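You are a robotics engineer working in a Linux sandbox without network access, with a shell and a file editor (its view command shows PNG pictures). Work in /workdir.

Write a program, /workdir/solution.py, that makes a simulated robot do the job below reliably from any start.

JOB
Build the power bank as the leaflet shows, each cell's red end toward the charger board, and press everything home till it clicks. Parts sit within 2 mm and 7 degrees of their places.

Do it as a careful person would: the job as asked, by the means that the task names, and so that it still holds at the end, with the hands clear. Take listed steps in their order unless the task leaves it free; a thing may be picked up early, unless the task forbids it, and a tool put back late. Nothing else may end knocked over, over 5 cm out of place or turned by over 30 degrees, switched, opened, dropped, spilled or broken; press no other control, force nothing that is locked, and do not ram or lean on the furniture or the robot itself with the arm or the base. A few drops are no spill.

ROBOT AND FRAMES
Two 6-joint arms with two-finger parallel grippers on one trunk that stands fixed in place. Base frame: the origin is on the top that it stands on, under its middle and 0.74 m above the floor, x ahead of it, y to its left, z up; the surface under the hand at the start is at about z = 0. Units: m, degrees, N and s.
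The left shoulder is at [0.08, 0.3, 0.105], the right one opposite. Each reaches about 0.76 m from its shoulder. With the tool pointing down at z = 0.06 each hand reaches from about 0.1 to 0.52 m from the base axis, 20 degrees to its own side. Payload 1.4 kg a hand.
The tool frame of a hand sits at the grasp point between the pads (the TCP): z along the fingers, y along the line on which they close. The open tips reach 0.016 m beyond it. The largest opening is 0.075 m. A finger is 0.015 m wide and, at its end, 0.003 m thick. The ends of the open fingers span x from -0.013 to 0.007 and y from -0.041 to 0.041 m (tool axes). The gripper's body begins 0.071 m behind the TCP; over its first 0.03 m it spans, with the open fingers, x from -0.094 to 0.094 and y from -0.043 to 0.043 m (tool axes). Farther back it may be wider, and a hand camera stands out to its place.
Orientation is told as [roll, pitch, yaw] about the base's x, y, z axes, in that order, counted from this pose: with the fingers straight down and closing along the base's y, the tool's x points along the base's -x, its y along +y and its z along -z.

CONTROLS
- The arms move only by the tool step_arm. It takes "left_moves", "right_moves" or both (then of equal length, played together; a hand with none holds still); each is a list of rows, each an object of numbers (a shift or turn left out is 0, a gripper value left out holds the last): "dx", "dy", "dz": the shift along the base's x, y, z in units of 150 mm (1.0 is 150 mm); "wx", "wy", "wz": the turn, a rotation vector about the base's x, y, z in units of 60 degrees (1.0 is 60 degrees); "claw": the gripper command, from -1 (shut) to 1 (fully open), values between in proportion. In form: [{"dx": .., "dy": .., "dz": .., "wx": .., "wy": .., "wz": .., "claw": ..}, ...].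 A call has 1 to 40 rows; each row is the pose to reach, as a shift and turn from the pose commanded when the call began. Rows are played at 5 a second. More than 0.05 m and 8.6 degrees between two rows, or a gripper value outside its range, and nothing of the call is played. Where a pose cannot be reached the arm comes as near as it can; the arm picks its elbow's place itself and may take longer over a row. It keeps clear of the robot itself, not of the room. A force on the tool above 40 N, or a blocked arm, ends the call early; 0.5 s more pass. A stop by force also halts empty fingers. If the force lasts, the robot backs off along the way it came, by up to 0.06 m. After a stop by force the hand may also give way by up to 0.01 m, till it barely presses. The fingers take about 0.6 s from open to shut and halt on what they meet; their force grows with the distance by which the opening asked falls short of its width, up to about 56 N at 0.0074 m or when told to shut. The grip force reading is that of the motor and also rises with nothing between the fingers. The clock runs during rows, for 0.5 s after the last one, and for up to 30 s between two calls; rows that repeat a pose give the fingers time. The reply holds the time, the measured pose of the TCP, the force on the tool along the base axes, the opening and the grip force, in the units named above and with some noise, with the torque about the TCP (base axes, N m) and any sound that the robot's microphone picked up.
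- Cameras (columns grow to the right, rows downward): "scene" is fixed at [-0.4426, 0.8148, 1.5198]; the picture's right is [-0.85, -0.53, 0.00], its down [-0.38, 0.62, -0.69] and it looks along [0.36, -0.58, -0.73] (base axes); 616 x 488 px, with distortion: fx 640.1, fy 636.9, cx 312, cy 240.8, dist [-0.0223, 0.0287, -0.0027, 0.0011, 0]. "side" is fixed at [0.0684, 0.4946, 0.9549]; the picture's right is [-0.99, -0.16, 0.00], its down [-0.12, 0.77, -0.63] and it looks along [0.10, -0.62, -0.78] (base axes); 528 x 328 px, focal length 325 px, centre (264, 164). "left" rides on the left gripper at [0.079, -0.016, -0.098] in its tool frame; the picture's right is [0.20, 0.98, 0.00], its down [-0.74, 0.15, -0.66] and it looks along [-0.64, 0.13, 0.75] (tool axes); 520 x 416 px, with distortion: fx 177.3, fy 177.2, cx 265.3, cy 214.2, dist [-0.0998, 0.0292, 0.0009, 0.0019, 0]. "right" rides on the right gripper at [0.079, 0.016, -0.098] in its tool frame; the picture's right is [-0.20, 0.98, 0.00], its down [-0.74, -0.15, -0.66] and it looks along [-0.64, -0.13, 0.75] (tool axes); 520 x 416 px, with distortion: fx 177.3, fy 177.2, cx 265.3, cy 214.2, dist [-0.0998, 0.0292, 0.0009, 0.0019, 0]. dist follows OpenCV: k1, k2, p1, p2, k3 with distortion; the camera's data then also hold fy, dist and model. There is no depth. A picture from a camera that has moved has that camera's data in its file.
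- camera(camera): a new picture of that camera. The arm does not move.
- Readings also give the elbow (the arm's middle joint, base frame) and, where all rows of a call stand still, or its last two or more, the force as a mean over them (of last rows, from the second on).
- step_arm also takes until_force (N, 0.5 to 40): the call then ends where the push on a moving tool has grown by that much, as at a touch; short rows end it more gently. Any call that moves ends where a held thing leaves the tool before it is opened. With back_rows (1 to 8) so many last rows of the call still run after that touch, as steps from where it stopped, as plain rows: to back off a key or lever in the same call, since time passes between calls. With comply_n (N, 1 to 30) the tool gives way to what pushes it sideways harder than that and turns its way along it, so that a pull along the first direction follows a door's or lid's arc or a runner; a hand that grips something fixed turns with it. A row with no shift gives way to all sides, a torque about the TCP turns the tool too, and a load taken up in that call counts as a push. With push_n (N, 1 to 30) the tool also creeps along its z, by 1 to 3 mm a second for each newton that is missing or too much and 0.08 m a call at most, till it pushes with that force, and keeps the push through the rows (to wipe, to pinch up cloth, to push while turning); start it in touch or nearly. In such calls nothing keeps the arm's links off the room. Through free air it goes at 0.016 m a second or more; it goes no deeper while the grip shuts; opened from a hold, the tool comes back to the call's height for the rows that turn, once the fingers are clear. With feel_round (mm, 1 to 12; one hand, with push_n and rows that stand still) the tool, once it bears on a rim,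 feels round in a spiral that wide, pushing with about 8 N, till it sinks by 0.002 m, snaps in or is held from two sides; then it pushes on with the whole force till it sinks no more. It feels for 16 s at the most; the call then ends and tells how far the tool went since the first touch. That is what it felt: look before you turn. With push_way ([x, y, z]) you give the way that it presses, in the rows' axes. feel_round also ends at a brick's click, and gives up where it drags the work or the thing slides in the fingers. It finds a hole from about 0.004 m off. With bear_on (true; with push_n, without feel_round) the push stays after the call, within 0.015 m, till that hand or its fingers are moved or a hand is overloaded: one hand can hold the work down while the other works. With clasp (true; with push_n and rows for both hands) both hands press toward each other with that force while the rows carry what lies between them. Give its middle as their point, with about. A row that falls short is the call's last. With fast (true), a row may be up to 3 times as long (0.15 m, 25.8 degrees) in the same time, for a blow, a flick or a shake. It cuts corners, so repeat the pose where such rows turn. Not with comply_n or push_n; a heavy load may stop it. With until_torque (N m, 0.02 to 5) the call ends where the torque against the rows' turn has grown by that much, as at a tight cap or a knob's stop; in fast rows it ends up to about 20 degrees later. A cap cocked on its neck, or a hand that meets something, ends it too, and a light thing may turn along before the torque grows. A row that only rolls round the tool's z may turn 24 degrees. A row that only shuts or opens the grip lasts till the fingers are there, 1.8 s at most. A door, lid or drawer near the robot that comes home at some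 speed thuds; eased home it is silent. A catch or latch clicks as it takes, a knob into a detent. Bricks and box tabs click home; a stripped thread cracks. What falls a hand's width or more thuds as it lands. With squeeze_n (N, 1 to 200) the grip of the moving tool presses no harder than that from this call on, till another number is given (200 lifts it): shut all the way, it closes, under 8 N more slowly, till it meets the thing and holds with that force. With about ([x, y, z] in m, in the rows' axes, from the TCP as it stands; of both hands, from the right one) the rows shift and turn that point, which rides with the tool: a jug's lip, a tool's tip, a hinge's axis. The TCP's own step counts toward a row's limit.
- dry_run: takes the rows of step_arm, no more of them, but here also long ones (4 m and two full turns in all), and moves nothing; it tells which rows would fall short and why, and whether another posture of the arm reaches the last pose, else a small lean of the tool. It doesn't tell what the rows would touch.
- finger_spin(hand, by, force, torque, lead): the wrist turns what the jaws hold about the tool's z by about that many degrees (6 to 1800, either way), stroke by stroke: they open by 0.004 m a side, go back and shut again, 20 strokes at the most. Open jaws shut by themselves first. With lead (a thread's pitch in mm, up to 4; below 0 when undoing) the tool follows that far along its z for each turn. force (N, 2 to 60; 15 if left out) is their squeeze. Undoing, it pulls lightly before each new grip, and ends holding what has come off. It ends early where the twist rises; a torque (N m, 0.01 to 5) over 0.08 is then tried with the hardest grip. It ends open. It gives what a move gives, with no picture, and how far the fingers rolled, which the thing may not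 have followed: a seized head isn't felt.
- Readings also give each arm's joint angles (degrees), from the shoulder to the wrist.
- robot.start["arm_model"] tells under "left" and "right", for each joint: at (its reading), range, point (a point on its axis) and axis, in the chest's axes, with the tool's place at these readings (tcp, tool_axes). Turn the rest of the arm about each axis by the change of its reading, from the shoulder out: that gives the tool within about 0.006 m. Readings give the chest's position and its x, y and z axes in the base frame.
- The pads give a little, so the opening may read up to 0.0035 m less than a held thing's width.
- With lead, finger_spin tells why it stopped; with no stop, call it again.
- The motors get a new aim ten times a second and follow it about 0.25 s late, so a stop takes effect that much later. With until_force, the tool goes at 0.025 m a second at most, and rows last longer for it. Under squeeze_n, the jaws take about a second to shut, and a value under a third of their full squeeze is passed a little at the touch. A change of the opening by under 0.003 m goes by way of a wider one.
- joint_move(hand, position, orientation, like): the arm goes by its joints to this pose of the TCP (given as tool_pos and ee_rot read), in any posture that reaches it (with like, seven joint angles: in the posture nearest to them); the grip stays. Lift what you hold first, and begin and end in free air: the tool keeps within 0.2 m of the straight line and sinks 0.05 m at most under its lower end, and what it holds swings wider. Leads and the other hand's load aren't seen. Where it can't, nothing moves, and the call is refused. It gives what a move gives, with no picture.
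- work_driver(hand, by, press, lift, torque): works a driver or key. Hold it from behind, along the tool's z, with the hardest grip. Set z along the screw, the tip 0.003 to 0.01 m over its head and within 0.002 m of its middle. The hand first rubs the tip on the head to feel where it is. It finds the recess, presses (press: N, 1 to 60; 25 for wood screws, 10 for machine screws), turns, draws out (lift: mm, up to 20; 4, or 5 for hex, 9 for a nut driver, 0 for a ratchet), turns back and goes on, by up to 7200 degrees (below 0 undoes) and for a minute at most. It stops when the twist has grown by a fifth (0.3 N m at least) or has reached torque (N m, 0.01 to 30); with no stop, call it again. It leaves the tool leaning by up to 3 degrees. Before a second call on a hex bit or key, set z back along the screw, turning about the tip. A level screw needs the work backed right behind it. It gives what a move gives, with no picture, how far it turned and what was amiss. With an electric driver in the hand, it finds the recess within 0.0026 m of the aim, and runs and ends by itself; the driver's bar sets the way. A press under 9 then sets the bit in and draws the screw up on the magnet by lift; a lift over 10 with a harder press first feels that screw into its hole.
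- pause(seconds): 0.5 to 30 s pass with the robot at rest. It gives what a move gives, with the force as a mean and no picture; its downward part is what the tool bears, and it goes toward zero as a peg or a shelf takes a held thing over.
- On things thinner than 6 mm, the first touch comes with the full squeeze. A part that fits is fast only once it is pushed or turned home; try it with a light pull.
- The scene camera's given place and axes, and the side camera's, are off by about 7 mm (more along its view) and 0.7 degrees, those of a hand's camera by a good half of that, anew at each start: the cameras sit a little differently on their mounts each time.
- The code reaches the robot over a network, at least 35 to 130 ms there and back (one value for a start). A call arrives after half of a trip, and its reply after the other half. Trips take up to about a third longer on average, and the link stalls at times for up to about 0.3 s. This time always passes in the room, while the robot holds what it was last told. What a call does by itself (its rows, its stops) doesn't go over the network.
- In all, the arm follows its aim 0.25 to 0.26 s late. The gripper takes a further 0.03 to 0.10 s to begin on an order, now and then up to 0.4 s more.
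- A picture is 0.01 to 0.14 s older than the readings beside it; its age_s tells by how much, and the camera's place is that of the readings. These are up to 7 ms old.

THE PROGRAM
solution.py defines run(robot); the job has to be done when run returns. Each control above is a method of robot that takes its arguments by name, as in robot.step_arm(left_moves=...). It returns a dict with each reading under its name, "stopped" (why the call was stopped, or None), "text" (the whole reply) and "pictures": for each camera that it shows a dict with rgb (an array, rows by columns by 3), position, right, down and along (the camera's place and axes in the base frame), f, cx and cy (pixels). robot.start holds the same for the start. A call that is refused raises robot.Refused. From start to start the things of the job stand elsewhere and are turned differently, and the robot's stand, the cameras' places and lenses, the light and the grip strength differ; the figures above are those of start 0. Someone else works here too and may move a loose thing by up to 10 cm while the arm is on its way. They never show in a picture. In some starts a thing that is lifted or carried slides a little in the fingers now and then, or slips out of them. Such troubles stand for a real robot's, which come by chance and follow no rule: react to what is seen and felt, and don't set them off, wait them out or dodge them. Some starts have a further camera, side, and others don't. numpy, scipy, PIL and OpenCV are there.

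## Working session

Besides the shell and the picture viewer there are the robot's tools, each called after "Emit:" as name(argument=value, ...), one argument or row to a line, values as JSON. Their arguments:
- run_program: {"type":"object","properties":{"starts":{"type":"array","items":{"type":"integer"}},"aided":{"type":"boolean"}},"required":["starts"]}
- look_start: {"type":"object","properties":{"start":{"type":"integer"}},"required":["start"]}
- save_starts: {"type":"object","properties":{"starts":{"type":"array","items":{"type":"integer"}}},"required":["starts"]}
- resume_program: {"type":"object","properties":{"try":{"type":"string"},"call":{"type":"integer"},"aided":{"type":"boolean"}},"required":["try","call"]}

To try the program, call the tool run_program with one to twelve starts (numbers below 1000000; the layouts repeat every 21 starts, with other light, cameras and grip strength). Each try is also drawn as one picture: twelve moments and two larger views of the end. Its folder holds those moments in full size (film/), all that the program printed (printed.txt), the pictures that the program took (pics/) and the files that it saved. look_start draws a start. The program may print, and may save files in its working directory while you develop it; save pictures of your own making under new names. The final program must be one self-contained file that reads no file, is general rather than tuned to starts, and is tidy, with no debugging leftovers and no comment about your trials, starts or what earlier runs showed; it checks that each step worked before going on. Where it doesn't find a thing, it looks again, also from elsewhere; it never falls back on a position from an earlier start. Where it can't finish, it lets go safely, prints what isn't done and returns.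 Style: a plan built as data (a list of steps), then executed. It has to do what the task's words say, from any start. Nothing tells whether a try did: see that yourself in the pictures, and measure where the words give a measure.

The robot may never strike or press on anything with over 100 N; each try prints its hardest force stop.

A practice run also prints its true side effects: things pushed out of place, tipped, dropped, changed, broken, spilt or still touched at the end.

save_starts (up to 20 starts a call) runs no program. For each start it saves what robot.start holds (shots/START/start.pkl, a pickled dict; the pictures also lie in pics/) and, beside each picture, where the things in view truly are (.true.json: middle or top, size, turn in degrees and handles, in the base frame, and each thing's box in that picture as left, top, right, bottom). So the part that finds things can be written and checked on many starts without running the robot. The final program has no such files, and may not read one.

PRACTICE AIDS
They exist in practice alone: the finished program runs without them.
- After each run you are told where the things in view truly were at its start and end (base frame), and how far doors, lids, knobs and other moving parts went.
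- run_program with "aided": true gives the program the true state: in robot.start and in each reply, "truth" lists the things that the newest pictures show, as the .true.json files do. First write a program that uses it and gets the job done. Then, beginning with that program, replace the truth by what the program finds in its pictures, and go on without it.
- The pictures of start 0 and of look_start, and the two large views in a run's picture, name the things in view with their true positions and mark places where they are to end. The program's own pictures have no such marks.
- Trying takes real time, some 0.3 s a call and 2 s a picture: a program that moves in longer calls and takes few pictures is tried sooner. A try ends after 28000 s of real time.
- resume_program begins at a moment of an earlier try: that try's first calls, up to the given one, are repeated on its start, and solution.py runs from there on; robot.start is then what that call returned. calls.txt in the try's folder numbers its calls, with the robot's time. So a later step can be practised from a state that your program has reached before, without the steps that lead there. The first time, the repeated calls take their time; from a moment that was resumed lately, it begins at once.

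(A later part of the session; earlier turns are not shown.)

```bash
cd /workdir; cat src/a_geom.py src/b_shapes.py
```

```text
"""Builds the power bank with the right arm, guided by its hand camera.

Lengths are in mm and angles in degrees. A pose is a 4 x 4 matrix. The hand's frame is the
tool's, moved out to the middle between the fingertips. A part's frame lies in the middle of
its underside and has the shell's axes once the part is seated; the shell's x runs from the
board to the far end.
"""
import contextlib
import functools
import itertools
from dataclasses import dataclass, field, replace

import cv2
import numpy as np
from scipy import ndimage
from scipy.spatial import ConvexHull
from scipy.spatial.transform import Rotation


class Trouble(Exception):
    """An attempt did not come off; the step may be tried again."""


class Unreachable(Trouble):
    """The arm cannot get to a pose; it has not moved."""


class Missing(Trouble):
    """A search all over the table has failed."""


# ---------------------------------------------------------------- poses

def frame(origin=(0, 0, 0), turn=(0, 0, 0)):
    """The pose with this origin and this rotation vector."""
    pose = np.eye(4)
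    pose[:3, :3] = cv2.Rodrigues(np.radians(np.array(turn, float)))[0]
    pose[:3, 3] = origin
    return pose


def from_axes(origin, x, y, z):
    u, _, v = np.linalg.svd(np.array([x, y, z], float).T)
    pose = frame(origin)
    pose[:3, :3] = u @ v
    return pose


def inverse(pose):
    out = np.eye(4)
    out[:3, :3] = pose[:3, :3].T
    out[:3, 3] = -pose[:3, :3].T @ pose[:3, 3]
    return out


def carry(pose, points):
    return np.asarray(points, float) @ pose[:3, :3].T + pose[:3, 3]


def nudged(pose, step):
    """The pose shifted by step[:3] and turned about its own origin by step[3:], in outer axes."""
    out = frame(turn=step[3:]) @ pose
    out[:3, 3] = pose[:3, 3] + step[:3]
    return out


def offset(pose, origin):
    """The step that takes origin to pose; undoes nudged."""
    turn = Rotation.from_matrix(pose[:3, :3] @ origin[:3, :3].T).as_rotvec(degrees=True)
    return np.r_[pose[:3, 3] - origin[:3, 3], turn]


def raised(pose, height):
    return frame((0, 0, height)) @ pose


def levelled(pose, height=0):
    return frame((*pose[:2, 3], height), (0, 0, heading(pose[:3, 0])))


def turned(pose, turn):
    return nudged(pose, np.r_[0, 0, 0, turn])


def laid_flat(pose):
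    """The pose turned by the least angle so that one of its axes stands upright."""
    axis = pose[:3, np.abs(pose[2, :3]).argmax()]
    axis = axis * np.sign(axis[2])
    return turned(pose, angle_between(axis, UP) * unit(np.cross(axis, UP)))


def length(vectors):
    return np.sqrt(np.einsum('...i,...i', vectors, vectors))


def unit(vectors):
    vectors = np.asarray(vectors, float)
    return vectors / np.maximum(length(vectors), 1e-12)[..., None]


def heading(vector):
    return np.degrees(np.arctan2(vector[1], vector[0]))


def direction(angle):
    return np.array([np.cos(np.radians(angle)), np.sin(np.radians(angle)), 0])


def wrapped(angle):
    return (angle + 180) % 360 - 180


def angle_between(a, b):
    return np.degrees(np.arccos(np.clip(unit(a) @ unit(b), -1, 1)))


def first(items):
    return items[0]


def cheapest_first(candidates, rate, backlog=30):
    """The rated options, the cheapest first. Each candidate begins with the least that it can cost, which rises;
    its rating is a list of options that begin with their cost."""
    rated = []
    for candidate in candidates:
        while rated and (rated[0][0] < candidate[0] + 1 or len(rated) > backlog):
            yield rated.pop(0)
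        rated = sorted(rated + rate(*candidate), key=first)
    yield from rated


def either_way(angles):
    return sorted({side * angle for angle in angles for side in (-1, 1)})


def spread(*deviations):
    return np.diag(np.square(deviations, dtype=float))


UP = np.array([0, 0, 1.0])
DOWN = frame(turn=(0, 180, 0))
HALF_TURN = frame(turn=(0, 0, 180))
UPRIGHT, FALLEN = frame(), frame(turn=(0, 90, 0))
STRIPS = ('red strip', 'yellow strip', 'black strip')
TIP = frame((0, 0, 16))


# ---------------------------------------------------------------- shapes

# For each colour, the mix of red, green and blue that rises at an edge into it.
TINTS = {
    'white': (1, 0, 0), 'black': (-0.6, -0.8, -0.6), 'green': (-0.8, 1, -0.4),
    'red': (1, -1, 0), 'orange': (0.8, -0.2, -0.6), 'yellow': (0.5, 0.3, -0.8),
    'blue': (-0.7, -0.5, 1.1), 'cyan': (-0.3, 0.4, 0.4), 'gap': (0.7, 0, -1.1),
    'silver': (0.5, 0, 0.5), 'circuit': (-1, 1.2, -0.5), 'peg': (0.5, -1.5, 0), 'plus': (1, -1, 0),
    'glow': (-1, 0, 1),
}
COLOURS, TINT_TABLE = list(TINTS), np.array(list(TINTS.values()))


@dataclass
class Edges:
    """Points on edges, each with the way along the edge, the way into its colour, and that colour."""
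    points: np.ndarray
    along: np.ndarray
    inward: np.ndarray
    colours: np.ndarray

    def __getitem__(self, chosen):
        return Edges(*(column[chosen] for column in vars(self).values()))

    def __len__(self):
        return len(self.points)

    @staticmethod
    def joined(pieces):
        return Edges(*(np.concatenate(column) for column in zip(*(vars(p).values() for p in pieces))))


def line(a, b, inward, colour, step=2.0):
    a, b = np.array(a, float), np.array(b, float)
    count = max(1, round(length(b - a) / step))
    points = a + (np.arange(count)[:, None] + 0.5) / count * (b - a)
    return Edges(points, *(np.array([row] * count) for row in (unit(b - a), unit(inward), COLOURS.index(colour))))


def rectangle(x, y, z, colour, step=1.5):
    corners = np.array([(x[0], y[0], z), (x[1], y[0], z), (x[1], y[1], z), (x[0], y[1], z)], float)
    return [line(a + 0.1 * (b - a), b - 0.1 * (b - a), np.cross(UP, b - a), colour, step)
            for a, b in zip(corners, np.roll(corners, -1, 0))]


class Solid:
    """A convex body. Its outline serves to fit poses if it has a colour, or one to stand out against."""

    def __init__(self, points, colour=None, against=None, step=2.0):
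        hull = ConvexHull(np.array(points, float))
        self.corners, self.colour = hull.points[hull.vertices], colour
        self.planes = np.unique(hull.equations.round(5) + 0.0, axis=0)
        self.middle = self.corners.mean(0)
        self.radius = length(self.corners - self.middle).max()
        self.edges = None
        if colour or against:
            touches = np.abs(self.corners @ self.planes[:, :3].T + self.planes[:, 3]) < 0.003
            pieces, faces = [], []
            for i, j in itertools.combinations(range(len(self.corners)), 2):
                normals = self.planes[touches[i] & touches[j], :3]
                if len(normals) == 2:
                    inward = normals.sum(0) * (1 if against else -1)
                    pieces.append(line(self.corners[i], self.corners[j], inward, colour or against, step))
                    faces += [normals] * len(pieces[-1])
            self.edges, self.faces = Edges.joined(pieces), np.array(faces)

    def outline(self, eye):
        facing = np.einsum('nij,nj->ni', self.faces, eye - self.edges.points) > 0
        return self.edges[facing[:, 0] != facing[:, 1]]

    def distance(self, points):
        return (points @ self.planes[:, :3].T + self.planes[:, 3]).max(-1)

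    def crossing(self, eye, points, margin=0.0):
        """How far before each point the ray from the eye enters the body (nan: it does not)."""
        rays = points - eye
        rate = unit(rays) @ self.planes[:, :3].T
        reach = (margin - self.planes[:, 3] - self.planes[:, :3] @ eye) / np.where(rate == 0, 1e-9, rate)
        enter = np.where(rate < 0, reach, 0).max(1)
        leave = np.where(rate >= 0, reach, np.inf).min(1)
        return np.where(leave > enter, length(rays) - enter, np.nan)


def box(x, y, z, colour=None, **options):
    return Solid(list(itertools.product(x, y, z)), colour, **options)


def rod(a, b, radius, colour=None, sides=20, **options):
    a, b = np.array(a, float), np.array(b, float)
    across = np.linalg.svd((b - a)[None])[2][1:]
    ring = np.array([direction(360 * k / sides)[:2] for k in range(sides)]) @ across
    ring *= 2 * radius / (1 + np.cos(np.pi / sides))
    return Solid(np.vstack([a + ring, b + ring]), colour, **options)


def slab(x, y, z, rounding, colour, **options):
    """A plate with rounded corners that reaches x and y to either side."""
    arc = [rounding * (direction(a)[:2] - 1) + (x, y) for a in (0, 45, 90)]
    return Solid([(u * p[0], v * p[1], h) for p in arc for u in (-1, 1) for v in (-1, 1) for h in z],
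                 colour, **options)


class Shape:
    """Solids, with marks: edges on their upper faces, and on the sides that look along x."""

    def __init__(self, solids, marks=(), sides=()):
        self.solids, self.marks, self.sides = solids, list(marks), list(sides)
        self.corners = np.vstack([s.corners for s in solids])
        self.middle = (self.corners.min(0) + self.corners.max(0)) / 2
        self.radius = length(self.corners - self.middle).max()

    def edges(self, eye):
        """The edges that can be seen from the eye, which is given in the shape's frame."""
        pieces = [m[m.points[:, 2] < eye[2]] for m in self.marks]
        pieces += [m[np.sign(m.points[:, 0]) * unit(eye - m.points)[:, 0] > 0.25] for m in self.sides]
        for solid in self.solids:
            if solid.edges is not None:
                outline = solid.outline(eye)
                beside = outline.points - 0.4 * outline.inward
                for other in self.solids:
                    if other is not solid and solid.colour and other.colour == solid.colour:
                        free = np.isnan(other.crossing(eye, beside))
                        outline, beside = outline[free], beside[free]
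                pieces.append(outline)
        edges = Edges.joined(pieces)
        return edges[~self.hides(eye, edges.points, -0.15)]

    def spun(self, turn):
        """The pose of the shape once it is turned about its own middle."""
        return frame(self.middle, turn) @ frame(-self.middle)

    def hides(self, eye, points, margin):
        hidden = np.zeros(len(points), bool)
        for solid in self.solids:
            hidden |= solid.crossing(eye, points, margin) > 0
        return hidden

    def distance(self, points):
        return np.min([solid.distance(points) for solid in self.solids], 0)


def finger_points(side, opening):
    """A finger's front and back corners, inside and outside, at its tip, its knee and its root."""
    levels = ((0, 7, -6.9, 0, 2.8), (-26.7, 6.9, -29, 1.3, 7.7), (-51, 7.1, -49.6, 2.5, 17.7))
    return np.array([[(x, side * (opening / 2 + y), z) for x in (front, back) for y in (inner, outer)]
                     for z, front, back, inner, outer in levels])


def finger_edges(opening):
    """The fingers' outline as the hand camera sees it, when nearly shut or fully open."""
    pieces = []
    for side in (-1, 1):
        tip, knee, root = finger_points(side, opening)
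        inner = 2 if side < 0 or opening > 55 else 0
        for a, b, start, end, inward, step in (
                (tip[1], knee[1], 0.15, 0.85, (0, -side, 0), 2), (knee[1], root[1], 0.1, 1, (0, -side, 0), 2),
                (tip[0], tip[1], 0.35, 0.65, (-1, 0, 0), 0.2), (tip[inner], root[inner], 0.1, 0.8, (0, side, 0), 3)):
            pieces.append(line(a + start * (b - a), a + end * (b - a), inward, 'black', step))
    return Edges.joined(pieces)


def finger_skin(side):
    """Points all over a finger of the shut hand, a little longer and thicker than it looks."""
    corners = finger_points(side, 0)
    corners[:, 1::2, 1] += 0.7 * side
    rings = [np.array([np.interp(depth, -corners[:, 0, 2], column) for column in corners.reshape(3, 12).T]).reshape(4, 3)
             for depth in np.r_[0:12:1.5, 12:52:3]]
    return np.vstack([np.linspace(ring[k], ring[k + 2], int(length(ring[k + 2] - ring[k]) / 2.5) + 2)
                      for ring in rings for k in (0, 1)]) + (0, 0, 1.8)


SKIN = {side: finger_skin(side) for side in (-1, 1)}
FINGERS = {side: Shape([Solid(finger_points(side, 0)[k:k + 2].reshape(-1, 3)) for k in (0, 1)])
           for side in (-1, 1)}
GRIPPER = Shape([box((-70, 8), (-62, 62), (-130, -51))])


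PLUS_SIGNS = np.array([(x, y, 3.9) for x in (-47, 23.2) for y in (-22.05, 0, 22.05)])


def shell_shape():
    solids = [box((-89, 89), (-34, 34), (0, 3.9)),
              box((-60.5, -58.5), (-32, 32), (0, 15.8))]
    marks = []
    for s in (-1, 1):
        solids += [box((-53, 81), (9.9 * s, 12.1 * s), (0, 10.7)), box((-89, 89), (32 * s, 34 * s), (0, 24)),
                   box((87 * s, 89 * s), (-34, 34), (0, 24))]
        for edge, inward in ((0, -s), (2, s)):
            marks.append(line((s * (89 - edge), -29, 24), (s * (89 - edge), 29, 24), (inward, 0, 0), 'white'))
            marks += [line((a, s * (34 - edge), 24), (b, s * (34 - edge), 24), (0, inward, 0), 'white', 2.5)
                      for a, b in ((-84, -31), (-11, 39), (59, 84))]
        marks.append(line((s - 59.5, -28, 15.8), (s - 59.5, 28, 15.8), (-s, 0, 0), 'white', 3.5))
        for middle, arm in itertools.product(PLUS_SIGNS, map(direction, range(0, 360, 90))):
            side = s * np.cross(UP, arm)
            marks.append(line(middle + 1.5 * arm + 0.6 * side, middle + 2.5 * arm + 0.6 * side, -side, 'plus'))
    return Shape(solids, marks)


def board_shape():
    sockets = [((-11.3, 2.1), (14.45, 27.3)), ((-11.3, 2.1), (-27.3, -14.45))]
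    solids = [box((-11.6, 11.6), (-30, 30), (0, 1.6), 'circuit'),
              rod((5.35, -11.35, 1.6), (5.35, -11.35, 8), 1.6, 'peg', 8, step=1.2)]
    solids += [box(x, y, (1.6, 7.3)) for x, y in sockets]
    for s in (-1, 1):
        solids += [box((7.35 * s, 8.3 * s), (-6.8, 12.8), (1.6, 3.1), 'peg'),
                   box((-7.8, 7.8), (3 + 9.3 * s, 3 + 10.3 * s), (1.6, 3.1), 'peg')]
    return Shape(solids, [edge for x, y in sockets for edge in rectangle(x, y, 7.3, 'silver', 2.5)])


BARS = np.array([(0, y, 15.2) for y in (-5.45, -1.82, 1.82, 5.45)])


def display_shape():
    bars = [rectangle((-4.55, 4.55), (y - 1.15, y + 1.15), z, 'cyan') for _, y, z in BARS]
    return Shape([box((-7, 7), (-9, 9), (0, 15.2), 'black', step=1.2)], sum(bars, []))


def strip_shape(colour):
    brows = [line((1.5 * s, -30, 17), (1.5 * s, 30, 17), UP, colour, 3) for s in (-1, 1) if colour != 'black']
    return Shape([box((-1.5, 1.5), (-31, 31), (0, 17), colour)], sides=brows)


def black_faces():
    """The black strip's dark faces with their light contacts; the rest of it is as grey as its tray."""
    marks = []
    for x, s in itertools.product((-1.5, 1.5), (-1, 1)):
        marks += [line((x, s, 17), (x, 30 * s, 17), -UP, 'black', 3), line((x, 13 * s, 0), (x, 30 * s, 0), UP, 'black', 3),
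                  line((x, 31 * s, 2), (x, 31 * s, 15), (0, -s, 0), 'black', 2.5)]
        marks += [line((x, 6 * s, 8.7 + 1.6 * up), (x, 16 * s, 8.7 + 1.6 * up), up * UP, 'black', 2.5) for up in (-1, 1)]
        for y, angles in ((0, (45, 75)), (22.1, (0, 30, 60, 90, 120, 140))):
            for angle in either_way(angles):
                out = np.roll(direction(angle), 1) * (1, s, 1)
                point, along = np.array((1.2 * x, y * s, 8.7)) + 5 * out, np.cross(out, (1, 0, 0))
                marks.append(line(point - along, point + along, out, 'black'))
    return Shape([box((-1.5, 1.5), (-31, 31), (0, 17))], sides=marks)


def strap_shape():
    wedges = [Solid([(x, y + w * s, z) for x in (-7, 7) for s in (-1, 1) for w, z in ((1.5, 0), (4.7, 4.4))], 'orange')
              for y in (-11, 11)]
    return Shape([box((-7, 7), (-34, 34), (4.4, 6), 'orange')] + wedges)


def lid_shape():
    return Shape([slab(89, 34, (3, 5.4), 4.3, 'blue', step=3), box((-86.5, 86.5), (-31.5, 31.5), (1, 3))],
                 rectangle((-81.5, -65.7), (-6.8, 12.4), 5.4, 'gap'))


SHAPES = {
    'shell': shell_shape(), 'board': board_shape(), 'display': display_shape(),
    'strap': strap_shape(), 'lid': lid_shape(),
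    'cap': Shape([rod((0, 0, 0), (0, 0, 15), 4, 'blue')]),
    'cell': Shape([rod((-22.5, 0, 0), (32.6, 0, 0), 8.9, 'green'), rod((-31.7, 0, 0), (-22.5, 0, 0), 9, 'red')]),
    'red strip': strip_shape('red'), 'yellow strip': strip_shape('yellow'), 'black strip': strip_shape('black'),
}
LOOKS = {**SHAPES, 'black strip': black_faces()}
```

```bash
cd /workdir; cat src/c_vision.py
```

```text
# ---------------------------------------------------------------- pictures

# For each colour, its first and last hue, its least and most saturation, and its least value.
HUES = {
    'red': (-15, 16, 0.42, 1, 0.15), 'orange': (16, 36, 0.45, 1, 0.2), 'yellow': (36, 62, 0.45, 1, 0.2),
    'green': (105, 170, 0.38, 1, 0.1), 'circuit': (95, 175, 0.13, 1, 0.1), 'cyan': (172, 210, 0.22, 1, 0.33),
    'blue': (206, 240, 0.28, 1, 0.15), 'table': (90, 168, 0.09, 0.33, 0.25),
}


class Lens:
    def __init__(self, picture):
        self.focal = np.array([picture['f'], picture.get('fy', picture['f'])])
        self.centre = np.array([picture['cx'], picture['cy']]) - 0.5
        self.bend = picture.get('dist', (0, 0, 0, 0, 0))
        self.size = np.array(picture['rgb'].shape[1::-1])

    def bent(self, flat):
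        k1, k2, p1, p2, k3 = self.bend
        x, y = flat[..., 0], flat[..., 1]
        r = x * x + y * y
        gain = 1 + r * (k1 + r * (k2 + r * k3))
        return np.stack([x * gain + 2 * p1 * x * y + p2 * (r + 2 * x * x),
                         y * gain + 2 * p2 * x * y + p1 * (r + 2 * y * y)], -1)

    def pixels(self, points):
        return self.bent(points[..., :2] / np.maximum(points[..., 2:], 1)) * self.focal + self.centre

    def rays(self, pixels):
        flat = wanted = (np.asarray(pixels, float) - self.centre) / self.focal
        for _ in range(20):
            flat = flat + 0.6 * (wanted - self.bent(flat))
        return np.concatenate([flat, np.ones_like(flat[..., :1])], -1)

    def holds(self, pixels, border=4):
        return ((pixels > border) & (pixels < self.size - 1 - border)).all(-1)


def sample(image, pixels, way=cv2.INTER_CUBIC):
    flat = np.clip(pixels.reshape(-1, 2), -9, 9999).astype(np.float32)
    rows = np.vstack([flat, np.zeros((512 - len(flat) % 512, 2), np.float32)]).reshape(-1, 512, 2)
    values = cv2.remap(image, rows, None, way, borderMode=cv2.BORDER_REPLICATE)
    return values.reshape(-1, *image.shape[2:])[:len(flat)].reshape(pixels.shape[:-1] + image.shape[2:])


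@dataclass
class Fit:
    """A pose found in a picture, with the share of the edges in view that bear it out."""
    pose: np.ndarray
    doubt: np.ndarray
    support: float = 0.0
    seen: float = 0.0


def blended(a, b):
    """The pose that best agrees with two fits."""
    gain = a.doubt @ np.linalg.inv(a.doubt + b.doubt)
    return Fit(nudged(a.pose, gain @ offset(b.pose, a.pose)), a.doubt - gain @ a.doubt, b.support, b.seen)


class View:
    """A picture of the hand camera, with the hand's pose and opening when it was taken."""

    def __init__(self, rgb, lens, joints, hand, mount, opening):
        self.rgb, self.lens, self.joints, self.opening = rgb, lens, joints, opening
        self.hand, self.mount = hand, mount

    @property
    def camera(self):
        return self.hand @ self.mount

    def mask(self, colour):
        hue, saturation, value = hsv_of(self)
        if colour in ('white', 'silver'):
            return (value > 0.36) & (saturation < 0.2) & ((np.abs(hue - 190) > 110) | (saturation < 0.06))
        if colour == 'black':
            return (value < 0.3) & (saturation < 0.3)
        if colour == 'shade':
            return (value < 0.62 * cv2.morphologyEx(value, cv2.MORPH_CLOSE, np.ones((17, 17)))) & (value < 0.25)
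        low, high, palest, fullest, darkest = HUES[colour]
        return ((hue - low) % 360 < high - low) & (saturation > palest) & (saturation <= fullest) & (value > darkest)

    def shows_table(self, points):
        """1 for the points that show the bare table, 0 for those that do not, nan for those out of sight."""
        shown = sample(self.mask('table').astype(np.uint8), self.pixels(points), cv2.INTER_NEAREST)
        return np.where(self.in_sight(points), shown, np.nan)

    def greenness(self, points):
        """How green the points look; nan for those that are dark, gaudy or out of sight."""
        red, green, blue = sample(self.rgb, self.pixels(points)).T
        share = 1 - (red + blue) / 2 / np.maximum(green, 1)
        return np.where(self.in_sight(points) & (green > 70) & (np.abs(share - 0.1) < 0.2), share, np.nan)

    def patches(self, colour, height, known=()):
        """The patches of a colour, but for the known shapes', as rectangles on a level: middle, length, width and heading."""
        mask = cv2.morphologyEx(self.mask(colour).astype(np.uint8), cv2.MORPH_CLOSE, np.ones((3, 3), np.uint8))
        for corners in [carry(pose, solid.corners) for shape, pose in known for solid in shape.solids if solid.colour == colour]:
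            if self.lens.holds(self.pixels(corners)).any():
                outline = cv2.convexHull(np.rint(self.pixels(corners).clip(-999, 999)).astype(np.int32))
                cv2.polylines(cv2.fillConvexPoly(mask, outline, 0), [outline], True, 0, 5)
        for contour in cv2.findContours(mask, cv2.RETR_EXTERNAL, cv2.CHAIN_APPROX_NONE)[0]:
            if cv2.contourArea(contour) >= 6:
                points = self.on_level(contour[::len(contour) // 40 + 1, 0], height)
                if length(points - self.camera[:3, 3]).max() < 520:
                    middle, (a, b), angle = cv2.minAreaRect(points[:, :2].astype(np.float32))
                    yield np.r_[middle, height], max(a, b), min(a, b), angle + 90 * (b > a)

    def tint_at(self, points, colour):
        return sample(self.rgb, self.pixels(points)) @ TINTS[colour]

    def pixels(self, points):
        return self.lens.pixels(carry(inverse(self.camera), points))

    def on_level(self, pixels, height):
        """Where the rays through these pixels meet the level plane at that height."""
        rays, eye = self.lens.rays(pixels) @ self.camera[:3, :3].T, self.camera[:3, 3]
        return eye + rays * ((height - eye[2]) / np.minimum(rays[..., 2], -1e-3))[..., None]

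    def in_sight(self, points, others=()):
        """Which points are in the picture and hidden neither by the hand nor by the other shapes."""
        eye, clear = self.camera[:3, 3], self.lens.holds(self.pixels(points))
        hand = [(FINGERS[s], self.hand @ frame((0, s * self.opening / 2, 0))) for s in (-1, 1)]
        for shape, pose in hand + [(GRIPPER, self.hand)] + list(others):
            middle = carry(pose, shape.middle) - eye
            near = clear & (length(np.cross(unit(points - eye), middle)) < shape.radius + 2)
            if near.any():
                back = inverse(pose)
                clear[near] = ~shape.hides(carry(back, eye), carry(back, points[near]), 0.7)
        return clear

    def edges(self, shape, pose, others=()):
        """The shape's edges in sight, and which share of those that face the camera they are."""
        edges = shape.edges(carry(inverse(pose), self.camera[:3, 3]))
        clear = self.in_sight(carry(pose, edges.points), others)
        return edges[clear], clear.sum() / max(len(edges), 1)

    def traced(self, edges, pose):
        """The edges' pixels, and there the ways along them and into their colour."""
        lay = inverse(self.camera) @ pose
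        pixels, ahead, inside = (self.lens.pixels(carry(lay, edges.points + 0.05 * way))
                                 for way in (0, edges.along, edges.inward))
        along = unit(ahead - pixels)
        across = along[:, ::-1] * (1, -1)
        return pixels, along, across * np.sign((across * (inside - pixels)).sum(1))[:, None]

    def misses(self, edges, pose, reach):
        """How many pixels off the picture shows each edge, how surely, and how a step would move it."""
        pixels, along, across = self.traced(edges, pose)
        steps = np.arange(-reach - 1, reach + 1.1, 0.5)
        grid = (pixels[:, None, None] + steps[:, None, None] * across[:, None, None] +
                np.array([-0.8, 0, 0.8])[:, None] * along[:, None, None])
        profile = np.einsum('nstc,nc->ns', sample(self.rgb, grid), TINT_TABLE[edges.colours]) / 3
        rise, steps = profile[:, 2:] - profile[:, :-2], steps[2:-2]
        before, here, after = rise[:, :-2], rise[:, 1:-1], rise[:, 2:]
        merit = np.where((here >= before) & (here > after), np.minimum(here, 30), 0)
        best = np.arange(len(edges)), (merit * np.exp(-0.8 * (steps / reach) ** 2)).argmax(1)
        vertex = (before - after)[best] / np.minimum((before - 2 * here + after)[best], -1e-6)
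        points, back = carry(pose, edges.points), inverse(self.camera)
        moves = np.stack([((self.lens.pixels(carry(back, points + 0.01 * axis)) - pixels) * across).sum(1)
                          for axis in np.eye(3)], 1) / 0.01
        turns = np.radians(np.cross(points - pose[:3, 3], moves))
        return (steps[best[1]] + np.clip(vertex, -2, 2) / 4, np.clip(merit[best] / 8 - 0.3, 0, 1),
                np.hstack([moves, turns]), edges.colours)

    def fit(self, shape, guess, doubt, others=(), start=None, reach=4):
        """The shape's pose in this picture; doubt is the covariance of the guess."""
        pose = guess if start is None else start
        for turn, reach in enumerate((reach, reach, (reach + 2) // 2, 2, 2, 2)):
            if turn % 2 == 0:
                edges, seen = self.edges(shape, pose, others)
            if len(edges) < 8:
                return Fit(guess, doubt)
            step, cover, agree = settle_edges([self.misses(edges, pose, reach)], offset(guess, pose), doubt, reach)
            pose = nudged(pose, step)
        return Fit(pose, cover, agree, seen)

    def loosened(self, fit, slack):
        """The fit with more doubt: the slack, and its distance, which a single picture tells poorly."""
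        ray = np.r_[fit.pose[:3, 3] - self.camera[:3, 3], 0, 0, 0] / 30
        return Fit(fit.pose, fit.doubt + slack + np.outer(ray, ray), fit.support, fit.seen)

    def likeness(self, shape, pose, others=()):
        """The least share, over the shape's colours, of its edges that have their colour inside them."""
        edges, _ = self.edges(shape, pose, others)
        if len(edges) < 8:
            return 0
        pixels, _, across = self.traced(edges, pose)
        shares = [1]
        for index in np.unique(edges.colours):
            mine = edges.colours == index
            if COLOURS[index] in (*HUES, 'black') and mine.sum() >= 6:
                mask = self.mask(COLOURS[index]).astype(np.uint8)
                inside = [sample(mask, pixels[mine] + k * across[mine], cv2.INTER_NEAREST) for k in (1, 2, 3)]
                shares.append(np.max(inside, 0).mean())
        return min(shares)

    def search(self, shape, poses, span, others=(), keep=3, step=1.5):
        """Those of the poses, each shifted on its level by up to span, that suit the picture best."""
        found = []
        for pose in poses:
            edges, seen = self.edges(shape, pose, others)
            if len(edges) < 8:
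                continue
            edges = edges[::len(edges) // 70 + 1]
            pixels, _, across = self.traced(edges, pose)
            points = carry(pose, edges.points)
            rates = np.array([self.pixels(points + axis) - pixels for axis in np.eye(3)[:2]])
            axes = [np.linspace(-span, span, 2 * int(min(span * np.median(length(r)) / step, 24)) + 3) for r in rates]
            shifts = np.stack(np.meshgrid(*axes), -1).reshape(-1, 2)
            spots = np.rint(pixels + np.tensordot(shifts, rates, 1)).astype(int)
            u, v = np.clip(spots, 0, self.lens.size - 1).transpose(2, 0, 1)
            mix = (across[:, :, None] * TINT_TABLE[edges.colours][:, None]).reshape(-1, 6).astype(np.float32)
            rise = np.einsum('snc,nc->sn', slopes_of(self)[v, u], mix)
            merit = np.clip(rise / 7, -0.3, 1).mean(1) * min(1, 0.5 + seen)
            found.append((merit.max(), frame((*shifts[merit.argmax()], 0)) @ pose))
        return [pose for _, pose in sorted(found, key=lambda f: -f[0])[:keep]]


@functools.lru_cache(4)
def hsv_of(view):
    return cv2.split(cv2.cvtColor(cv2.GaussianBlur(view.rgb, (0, 0), 0.6) / 255, cv2.COLOR_RGB2HSV))


@functools.lru_cache(2)
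def slopes_of(view):
    soft = cv2.GaussianBlur(view.rgb, (0, 0), 1.0)
    return np.dstack([cv2.Sobel(soft, cv2.CV_32F, *way) / 8 for way in ((1, 0), (0, 1))])


def settle_edges(measures, pull, doubt, reach):
    """The step that best meets the measured edges and the guess, its covariance, and the share met."""
    miss, sure, slope, colours = (np.concatenate(column) for column in zip(*measures))
    blurs = colours[:, None] == np.unique(colours)
    slope, pull = np.c_[slope, blurs], np.r_[pull, np.zeros(blurs.shape[1])]
    prior = np.eye(len(pull)) / 0.3 ** 2
    prior[:6, :6] = np.linalg.inv(doubt)
    worth = min(1, 40 / len(miss)) / 0.3 ** 2
    step = np.zeros(len(pull))
    for width in reach * np.array([1, 0.6, 0.4, 0.3]):
        weight = worth * sure / (1 + ((miss - slope @ step) / width) ** 2) ** 2
        cover = np.linalg.inv(slope.T @ (slope * weight[:, None]) + prior)
        step = cover @ (slope.T @ (weight * miss) + prior @ pull)
    agree = (np.abs(miss - slope @ step) < 0.8) & (sure > 0.3)
    return step[:6], cover[:6, :6], agree.mean()


def find_mount(views, given):
    """The camera's true pose in the hand's frame, from the outline of the fingers in the views."""
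    alike = [View(v.rgb, v.lens, v.joints, np.eye(4), given, v.opening) for v in views]
    edges = [finger_edges(v.opening) for v in views]
    open_views = [v for v in alike if v.opening > 70]
    bright = cv2.GaussianBlur(np.percentile([v.rgb.mean(2) for v in open_views], 80, 0).astype(np.float32), (0, 0), 1)
    outline = finger_edges(75)

    def contrast(shift):
        pixels, _, across = open_views[0].traced(outline, frame(shift))
        return np.minimum(sample(bright, pixels - 1.5 * across) - sample(bright, pixels + 1.5 * across), 50).mean()

    pose = frame(max(itertools.product(range(-12, 13, 2), range(-10, 11, 2), range(-12, 13, 4)), key=contrast))
    for reach in (5, 4, 3, 2, 2, 2):
        measures = [v.misses(e, pose, reach) for v, e in zip(alike, edges)]
        step, _, _ = settle_edges(measures, offset(np.eye(4), pose), spread(5, 5, 5, 0.3, 0.3, 0.3), reach)
        pose = nudged(pose, step)
    return inverse(pose) @ given
```

```bash
cd /workdir; cat src/d_arm.py src/e_kit.py
```

```text
# ---------------------------------------------------------------- the arm

JOINTS = [0, 1, 3, 4, 5, 6]
STIFFNESS = np.array([85, 85, 85, 10, 10, 10]) * np.pi / 180 * 1000
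DRAG = np.array([0.3, 0.42, 0.55, 0.45, 0.4, 0.35])
SHIVER = np.array([1.3, 1.7, -1.7, 1.3, -1.3, 1.3])


def shivering(joints, size=1.0):
    """A dying shiver about the joint angles, which frees the joints from their friction."""
    return [joints + SHIVER * share * (-1) ** k for k, share in enumerate(np.linspace(size, 0, round(12 * size)))]


class Chain:
    """The arm's kinematics, with errors: offsets of the joints, the stand's height and lean, the sag."""

    # Joint offsets, their sag under the hand's weight, the stand's height and lean, the hand's mounting.
    USUAL = np.array([0, 0, 0, 0, 0, 0.16, 0.03, 0.95, 1.3, 0, 0, -0.77, -1.4, 0, 0, 0.1, 0])
    DOUBTS = np.array([3, 3, 3, 3, 3, 0.03, 0.05, 0.25, 0.3, 1.5, 0.2, 0.2, 0.6, 0.8, 0.7, 0.2, 0.2])

    def __init__(self, start):
        model, chest = start['arm_model']['right'], np.array(start['chest position'])
        self.zero, self.limits = np.array(model['at'])[JOINTS], np.array(model['range'])[JOINTS]
        self.points = 1000 * (np.array(model['point'])[JOINTS] + chest)
        self.axes = unit(np.array(model['axis'])[JOINTS])
        self.rest = from_axes(1000 * (model['tcp'] + chest), *model['tool_axes']) @ TIP
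        self.foot = self.points[0] * (1, 1, 0)
        self.set_errors(np.zeros(len(self.DOUBTS)))

    def set_errors(self, errors):
        self.errors = errors
        self.offsets, self.sag = np.r_[0, errors[:5]], np.r_[0, errors[5:9], 0]
        self.stand = frame((0, 0, errors[9]), (*errors[10:12], 0))
        self.hand = self.rest @ frame(errors[12:15], (*errors[15:17], 0))

    def stiff_links(self, angles):
        pose, points, axes = self.stand, [], []
        for point, axis, angle in zip(self.points, self.axes, np.radians(angles)):
            points.append(pose[:3, :3] @ point + pose[:3, 3])
            axes.append(pose[:3, :3] @ axis)
            turn = np.eye(4)
            turn[:3, :3] = cv2.Rodrigues(axis * angle)[0]
            turn[:3, 3] = point - turn[:3, :3] @ point
            pose = pose @ turn
        return pose @ self.hand, np.array(points), np.array(axes)

    def links(self, joints):
        """The hand's pose, and a point on each joint's axis and that axis."""
        angles = joints + self.offsets - self.zero
        pose, points, axes = self.stiff_links(angles)
        if not self.sag.any():
            return pose, points, axes
        levers = carry(pose, (-40, 0, -110)) - points
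        return self.stiff_links(angles + self.sag * (levers[:, 0] * axes[:, 1] - levers[:, 1] * axes[:, 0]) / 100)

    def pose(self, joints):
        return self.links(joints)[0]

    def rates(self, joints):
        """The hand's pose, and the step that it makes for a degree of each joint."""
        pose, points, axes = self.links(joints)
        return pose, np.vstack([np.radians(np.cross(axes, pose[:3, 3] - points)).T, axes.T])

    def solve(self, pose, joints=None):
        """The joint angles for a pose of the hand, or None."""
        if joints is None:
            wrist = carry(pose, (-45, 0, -150)) - self.foot
            swing = heading(wrist)
            joints = np.array([swing, 15, 95, 60, 90, wrapped(swing - heading(np.cross(pose[:3, 1], UP)))])
        for _ in range(20):
            now, rates = self.rates(joints)
            error = offset(pose, now)
            if np.abs(error).max() < 1e-3:
                return joints
            change = np.linalg.solve(rates.T @ rates + 1e-5 * np.eye(6), rates.T @ error)
            joints = joints + change * min(1, 30 / np.abs(change).max())
        return None

    def calibrate(self, sights):
        """Fits the errors to sights of one thing at rest: pairs of a view and the thing's fit there."""
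        held = [inverse(view.hand) @ fit.pose for view, fit in sights]
        weights = [np.linalg.cholesky(np.linalg.inv(fit.doubt + spread(0.5, 0.5, 0.5, 0.2, 0.2, 0.2))).T
                   for _, fit in sights]

        def thing(guess):
            return frame((guess[0], guess[1], 0), (0, 0, guess[2]))

        def misfit(guess):
            self.set_errors(guess[3:])
            return np.concatenate([weight @ offset(self.pose(view.joints) @ lay, thing(guess))
                                   for (view, _), lay, weight in zip(sights, held, weights)])

        start = sights[0][1].pose
        guess = np.r_[start[:2, 3], heading(start[:3, 0]), self.errors]
        prior = np.diag(np.r_[0, 0, 0, self.DOUBTS ** -2.0])
        for width in (1000, 1000, 10, 4, 3):
            gaps = misfit(guess)
            slopes = np.array([misfit(guess + 0.05 * step) - gaps for step in np.eye(len(guess))]) / 0.05
            trust = np.repeat(1 / (1 + (length(gaps.reshape(-1, 6)) / width) ** 2), 6)
            guess = guess - np.linalg.solve(slopes * trust @ slopes.T + prior,
                                            slopes * trust @ gaps + prior @ (guess - np.r_[0, 0, 0, self.USUAL]))
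        return thing(guess), length(misfit(guess).reshape(-1, 6))

    def slack(self, joints):
        return np.minimum(joints - self.limits[:, 0], self.limits[:, 1] - joints).min()


class Arm:
    """The right arm. Its soft joints are steered one by one, allowing for their friction."""

    def __init__(self, robot):
        self.robot = robot
        self.clicks = 0
        self.told, self.chain = Chain(robot.start), Chain(robot.start)
        self.chain.set_errors(Chain.USUAL)
        self.read(robot.start)
        self.aim, self.goal = self.reading, self.joints

    def read(self, reply):
        """Takes in a reply; a pop, with which a part comes loose again, undoes a click."""
        turn = Rotation.from_euler('xyz', reply['right_ee_rot'], degrees=True).as_rotvec(degrees=True)
        self.reading = frame(1000 * np.array(reply['right_tool_pos']), turn) @ DOWN
        rough = np.array(reply['right_joint angles'])[JOINTS]
        joints = self.told.solve(self.reading @ TIP, rough)
        self.joints = rough if joints is None else joints
        self.opening = 1000 * reply['right_width']
        self.force = np.array(reply.get('right_mean force', reply['right_force']))
        self.listen(reply)

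    def listen(self, reply):
        heard = ' '.join(line for line in reply['text'].splitlines() if line.startswith('heard'))
        self.clicks += heard.count('snap') + heard.count('click') - heard.count('pop')

    @property
    def pose(self):
        return self.chain.pose(self.joints)

    def solve(self, pose):
        joints = self.chain.solve(pose, self.goal)
        if joints is None:
            raise Trouble('a pose is out of reach')
        return joints

    def tool(self, joints):
        """The tool's pose, as the robot reckons it, at these joint angles."""
        return self.told.pose(np.clip(joints, *(self.told.limits + (0.3, -0.3)).T)) @ inverse(TIP)

    def rows(self, poses, opening=None):
        """The poses as rows; their turns run on past 180 degrees."""
        claw = {} if opening is None else {'claw': float(np.clip(opening / 37.5 - 1, -1, 1))}
        steps = [np.zeros(6)] + [offset(pose, self.aim) for pose in poses]
        for last, step in zip(steps, steps[1:]):
            if length(step[3:] - last[3:]) > 180:
                step[3:] -= 360 * unit(step[3:])
        return [dict(zip(('dx', 'dy', 'dz', 'wx', 'wy', 'wz'), (step / np.repeat((150, 60), 3)).tolist()), **claw)
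                for step in steps[1:]]

    def allows(self, path, opening=None):
        """Whether the robot itself finds the path, and a shiver at its end, in reach and clear of its body."""
        path = path[::-(len(path) // 36 + 1)][::-1] + [path[-1] + SHIVER, path[-1] - SHIVER]
        reply = self.robot.dry_run(right_moves=self.rows(map(self.tool, path), opening))
        self.listen(reply)
        if 'no clear posture' in reply['text']:
            raise Unreachable('a pose is too close to the robot')
        return 'fall short' not in reply['text']

    def play(self, path, opening=None, **options):
        """Sends the joint angles of the path as rows."""
        poses, last = [], self.aim
        for pose in map(self.tool, path):
            step = offset(pose, last)
            count = int(max(length(step[:3]) / 45, length(step[3:]) / 8)) + 1
            poses += [nudged(last, step * (k + 1) / count) for k in range(count)]
            last = pose
        self.goal = path[-1]
        while poses:
            count = next((k for k, pose in enumerate(poses[:40]) if length(offset(pose, self.aim)[3:]) > 165), 40)
            some, poses = poses[:count], poses[count:]
            reply = self.robot.step_arm(right_moves=self.rows(some, opening), **options)
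            self.read(reply)
            if reply['stopped'] or 'out of reach' in reply['text']:
                self.aim, self.goal = self.reading, self.joints
                raise Trouble(reply['stopped'] or 'a pose is out of reach')
            self.aim = some[-1]

    def glide(self, pose, opening=None, pace=8, shake=0):
        """Goes straight to the pose, leading each joint by its friction, and shivers there if told to."""
        start = self.chain.pose(self.goal)
        step = offset(pose, start)
        count = int(max(length(step[:3]) / pace, length(step[3:]) / 5)) + 1
        path = [self.solve(nudged(start, step * k / count)) for k in range(count + 1)]
        led = [b + DRAG * np.clip((b - a) / (0.1 / count), -1, 1) for a, b in zip(path, path[1:])]
        self.play(led + (shivering(path[-1], shake) if shake else led[-1:] * 3 + path[-1:]), opening)

    def settle(self, pose, opening=None, within=0.6, tries=2):
        """Brings the fingertips to a pose in free air. What the arm stays off shows where its aim truly lies."""
        for _ in range(tries):
            if length(offset(pose, self.chain.pose(self.goal))) > 3:
                self.glide(pose, opening, shake=1)
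            else:
                self.play(shivering(self.solve(pose)), opening)
            error = offset(self.reading, self.aim)
            if length(self.force) < 3.5:
                scatter = length(pose[:3, 3] - self.chain.foot) / 60
                self.aim = nudged(self.aim, error * np.clip(length(error[:3]) / scatter, 0.3, 0.9))
            if length(error[:2]) < within and abs(error[2]) < 2 * within:
                break

    def make_up(self, pose, within):
        """Moves on by what the fingertips have stayed off the pose, unless they bear on something."""
        for _ in range(2):
            if length(offset(self.pose, pose)[:3]) > within and length(self.force) < 4:
                self.aim, self.goal = self.reading, self.joints
                self.glide(pose)

    def push(self, pose, force):
        """Aims so far under the pose that the fingertips press down there with about that force (N)."""
        joints = self.solve(pose)
        bent = joints - force * np.degrees(self.chain.rates(joints)[1][2]) / STIFFNESS
        self.play([(self.goal + bent) / 2, bent, bent])

    def grip(self, opening, squeeze=None):
        """Moves the fingers alone."""
        self.play([self.goal] * 4, opening, **({'squeeze_n': squeeze} if squeeze else {}))


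# ---------------------------------------------------------------- the kit

@dataclass
class Hint:
    """A patch of colour that gives a part away: its sizes, where on the part it lies, and the
    headings that the part may have, counted from the patch's. A faint one counts only for a part that has strayed."""
    colour: str
    long: tuple
    short: tuple
    anchor: tuple
    headings: tuple
    faint: bool = False


def around(*middles, reach=5):
    return tuple(m + d for m in middles for d in (-reach, 0, reach))


def strip_hints(colour):
    return [Hint(colour, (42, 85), (1, 50), (0, 0, 10), around(90, reach=6))]


HINTS = {
    'shell': [Hint('white', (110, 260), (45, 130), (0, 0, 15), around(0, reach=4) + (-9, 9))],
    'lid': [Hint('blue', (120, 225), (45, 105), (0, 0, 5), around(0, 180, reach=4))],
    'cell': [Hint('green', (38, 90), (10, 40), (4, 0, 0), around(0, 180, reach=8)),
             Hint('red', (8, 36), (4, 26), (-28.5, 0, 0), tuple(range(0, 360, 12)))],
    'strap': [Hint('orange', (45, 90), (7, 36), (0, 0, 5), around(90))],
    'board': [Hint('silver', (9, 30), (7, 24), (-4.5, y, 8), around(0, 90, 180, 270, reach=12)) for y in (-21, 21)],
    'display': [Hint('black', (12, 40), (8, 32), (0, 0, 7.6), tuple(range(0, 360, 24)), True),
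                Hint('cyan', (7, 28), (4, 22), (0, 0, 16), tuple(range(0, 180, 12)))],
    'cap': [Hint('blue', (6, 34), (4, 18), (0, 0, 8), (0,)), Hint('blue', (6, 34), (4, 18), (0, 0, 8), tuple(range(0, 360, 30)), True)],
    'red strip': strip_hints('red'), 'yellow strip': strip_hints('yellow'), 'black strip': strip_hints('shade'),
}

# The heights at which a part's underside may lie: on its holder or a tray, or on the table.
LEVELS = {
    'shell': (0,), 'lid': (17.4, 0), 'cell': (0, 5), 'strap': (10, 0), 'board': (13, 0), 'display': (0, 5),
    'cap': (0, 5), 'red strip': (5, 0), 'yellow strip': (5, 0), 'black strip': (5, 0),
}

# The turns about its x and its y with which a part may come to lie when it falls.
TUMBLES = {
    'cell': ((0,), (0, 12, 24)), 'strap': ((0, 12), (0, 25, 50)), 'lid': ((0, 8), (0, 5)), 'board': ((0, 15), (0, 20, 40)),
    'cap': ((0,), (0, 30, 60, 90)), 'display': ((0, 30, 60, 90), (0, 45, 90)), **dict.fromkeys(STRIPS, ((0, 10, 20), (0, 30, 60, 90))),
}

# Points that show more of a colour than those opposite, and so tell a part's two ends apart.
TELLS = {
    'shell': ('red', PLUS_SIGNS),
    'lid': ('gap', np.array([(x, y, 5.4) for x in (-76, -72) for y in (-1, 3, 7)])),
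}

LEAST_SUPPORT = {'black strip': 0.82}
LOOSE = spread(10, 10, 3, 0.3, 0.3, 10)
TILTED = spread(10, 10, 4, 3, 3, 10)
ASKEW = spread(6, 6, 5, 12, 12, 10)


def underside(kind, pose):
    return carry(pose, SHAPES[kind].corners)[:, 2].min()


def lies(kind, strayed):
    """The ways in which a part may lie, but for its heading; the cap may have fallen over from the start."""
    if strayed:
        return [frame(turn=(x, 0, 0)) @ frame(turn=(0, y, 0)) for x, y in itertools.product(*map(either_way, TUMBLES[kind]))]
    return [UPRIGHT, FALLEN] if kind == 'cap' else [UPRIGHT]


def merit(fit):
    return fit.support * fit.seen ** 0.3


def best_fit(view, kind, poses, span, doubt=None, others=(), reach=4):
    """The best fit that starts from one of the poses, or None if the picture bears none out."""
    shape, fits = LOOKS[kind], []
    doubt = (TILTED if kind == 'cell' else LOOSE) if doubt is None else doubt
    for pose in view.search(shape, poses, span, others, 3 + len(poses) // 100):
        fit = view.fit(shape, pose, doubt, others, reach=reach)
        if fit.support > LEAST_SUPPORT.get(kind, 0.6) and fit.seen > 0.35 and view.likeness(shape, fit.pose, others) > 0.5:
            fits.append(fit)
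    return max(fits, key=merit, default=None)


def table_round(view, kind, pose):
    """The share of the ground round a part's foot that is bare table."""
    corners = carry(pose, SHAPES[kind].corners)
    ring = corners + 4 * unit((corners - corners.mean(0)) * (1, 1, 0))
    ring[:, 2] = corners[:, 2].min()
    shown = view.shows_table(ring)[view.in_sight(ring, [(SHAPES[kind], pose)])]
    return shown.mean() if len(shown) else 0.5


def on_its_level(kind, fit, bare):
    """The fit laid flat on one of the part's usual levels, if it is close to that; bare tells table from tray."""
    flat, levels = laid_flat(fit.pose), sorted(LEVELS[kind])
    levels, reach = (levels[:1], 7) if bare > 0.6 else (levels[-1:], 4.5) if bare < 0.2 else (levels, 2.5)
    lack = min((level + 0.7 - underside(kind, flat) for level in levels), key=abs)
    if abs(lack) > reach or angle_between(flat[:3, 0], fit.pose[:3, 0]) > 6:
        return fit
    return blended(fit, Fit(raised(flat, lack), spread(99, 99, 0.3, 0.2, 0.2, 99), fit.support, fit.seen))


def seam_tell(view, pose, others):
    """How much the picture speaks for this pose of the cap: a dark seam runs round its hollow end's third."""
    eye = unit(carry(inverse(pose), view.camera[:3, 3]))
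    arc = np.array([4 * direction(heading(eye) + turn) for turn in range(-40, 41, 20)])
    rings = carry(pose, arc + np.arange(3, 12.1, 0.25)[:, None, None] * UP)
    shades = view.tint_at(rings, 'black').mean(1)
    ridges = shades[4:-4] - (shades[:-8] + shades[8:]) / 2
    return (ridges[:12].max() - ridges[-12:].max()) * length(eye[:2]) ** 2 * view.in_sight(rings[:, 2], others).all()


def bars_tell(view, pose, others):
    """How much the picture speaks for this pose of the display: its bars glow."""
    bars = carry(pose, BARS)
    facing = unit(view.camera[:3, 3] - pose[:3, 3]) @ pose[:3, 2]
    return max(facing - 0.1, 0) * (view.tint_at(bars, 'glow') - 25) @ view.in_sight(bars, others)


# Turns that leave a part's outline as it is, and what tells them apart.
FLIPS = {'cap': ((0, 180), seam_tell), 'display': ((0, 90, 180, 270), bars_tell)}


def right_way_round(kind, pose, views, others):
    """Of the poses that have this one's outline, that for which the views speak."""
    if kind == 'cell':
        return from_axes(pose[:3, 3], pose[:3, 0], np.cross(UP, pose[:3, 0]), UP)
    turns, evidence = FLIPS.get(kind, ((0,), None))
    poses = [pose @ SHAPES[kind].spun((0, turn, 0)) for turn in turns]
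    return max(poses, key=lambda flipped: evidence and sum(evidence(view, flipped, others) for view in views))


def tell(view, kind, pose):
    """How much the picture speaks for this pose, and against the one turned end for end."""
    colour, points = TELLS[kind]
    ends = [carry(pose, points * (s, s, 1)) for s in (1, -1)]
    tints = [view.tint_at(p[seen], colour).mean() if (seen := view.in_sight(p)).sum() >= 3 else np.nan for p in ends]
    return tints[0] - tints[1]


def sightings(view, kind, wanted, doubt=None, reach=4, strayed=False, others=()):
    """Fits of all the parts of a kind that the view shows at places that are wanted; strayed ones may lie anyhow."""
    found, levels = [], LEVELS[kind]
    if strayed:
        doubt, levels = ASKEW, (0, 11, 22) if SHAPES[kind].radius > 20 else (4,)
    for hint in HINTS[kind]:
        lays = [lie @ frame(-np.array(hint.anchor)) for lie in lies(kind, strayed)]
        for middle, long, short, angle in view.patches(hint.colour, levels[0] + hint.anchor[2] - underside(kind, UPRIGHT), others):
            known = any(SHAPES[kind].distance(carry(inverse(f.pose), middle)) < 5 for f in found)
            suits = hint.long[0] < long < hint.long[1] and hint.short[0] < short < hint.short[1] and strayed >= hint.faint
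            if known or not (suits and wanted(middle)):
                continue
            poses = [frame(view.on_level(view.pixels(middle), level - underside(kind, lay)), (0, 0, angle + turn)) @ lay
                     for lay in lays for level in levels for turn in hint.headings]
            fit = best_fit(view, kind, poses, 5 + 0.1 * long, doubt, others, reach)
            if fit and kind in TELLS and tell(view, kind, fit.pose) < 0:
                fit = best_fit(view, kind, [fit.pose @ HALF_TURN], 3, doubt, others, reach)
            if fit and (kind not in TELLS or tell(view, kind, fit.pose) > 12):
                found.append(fit)
    return found
```

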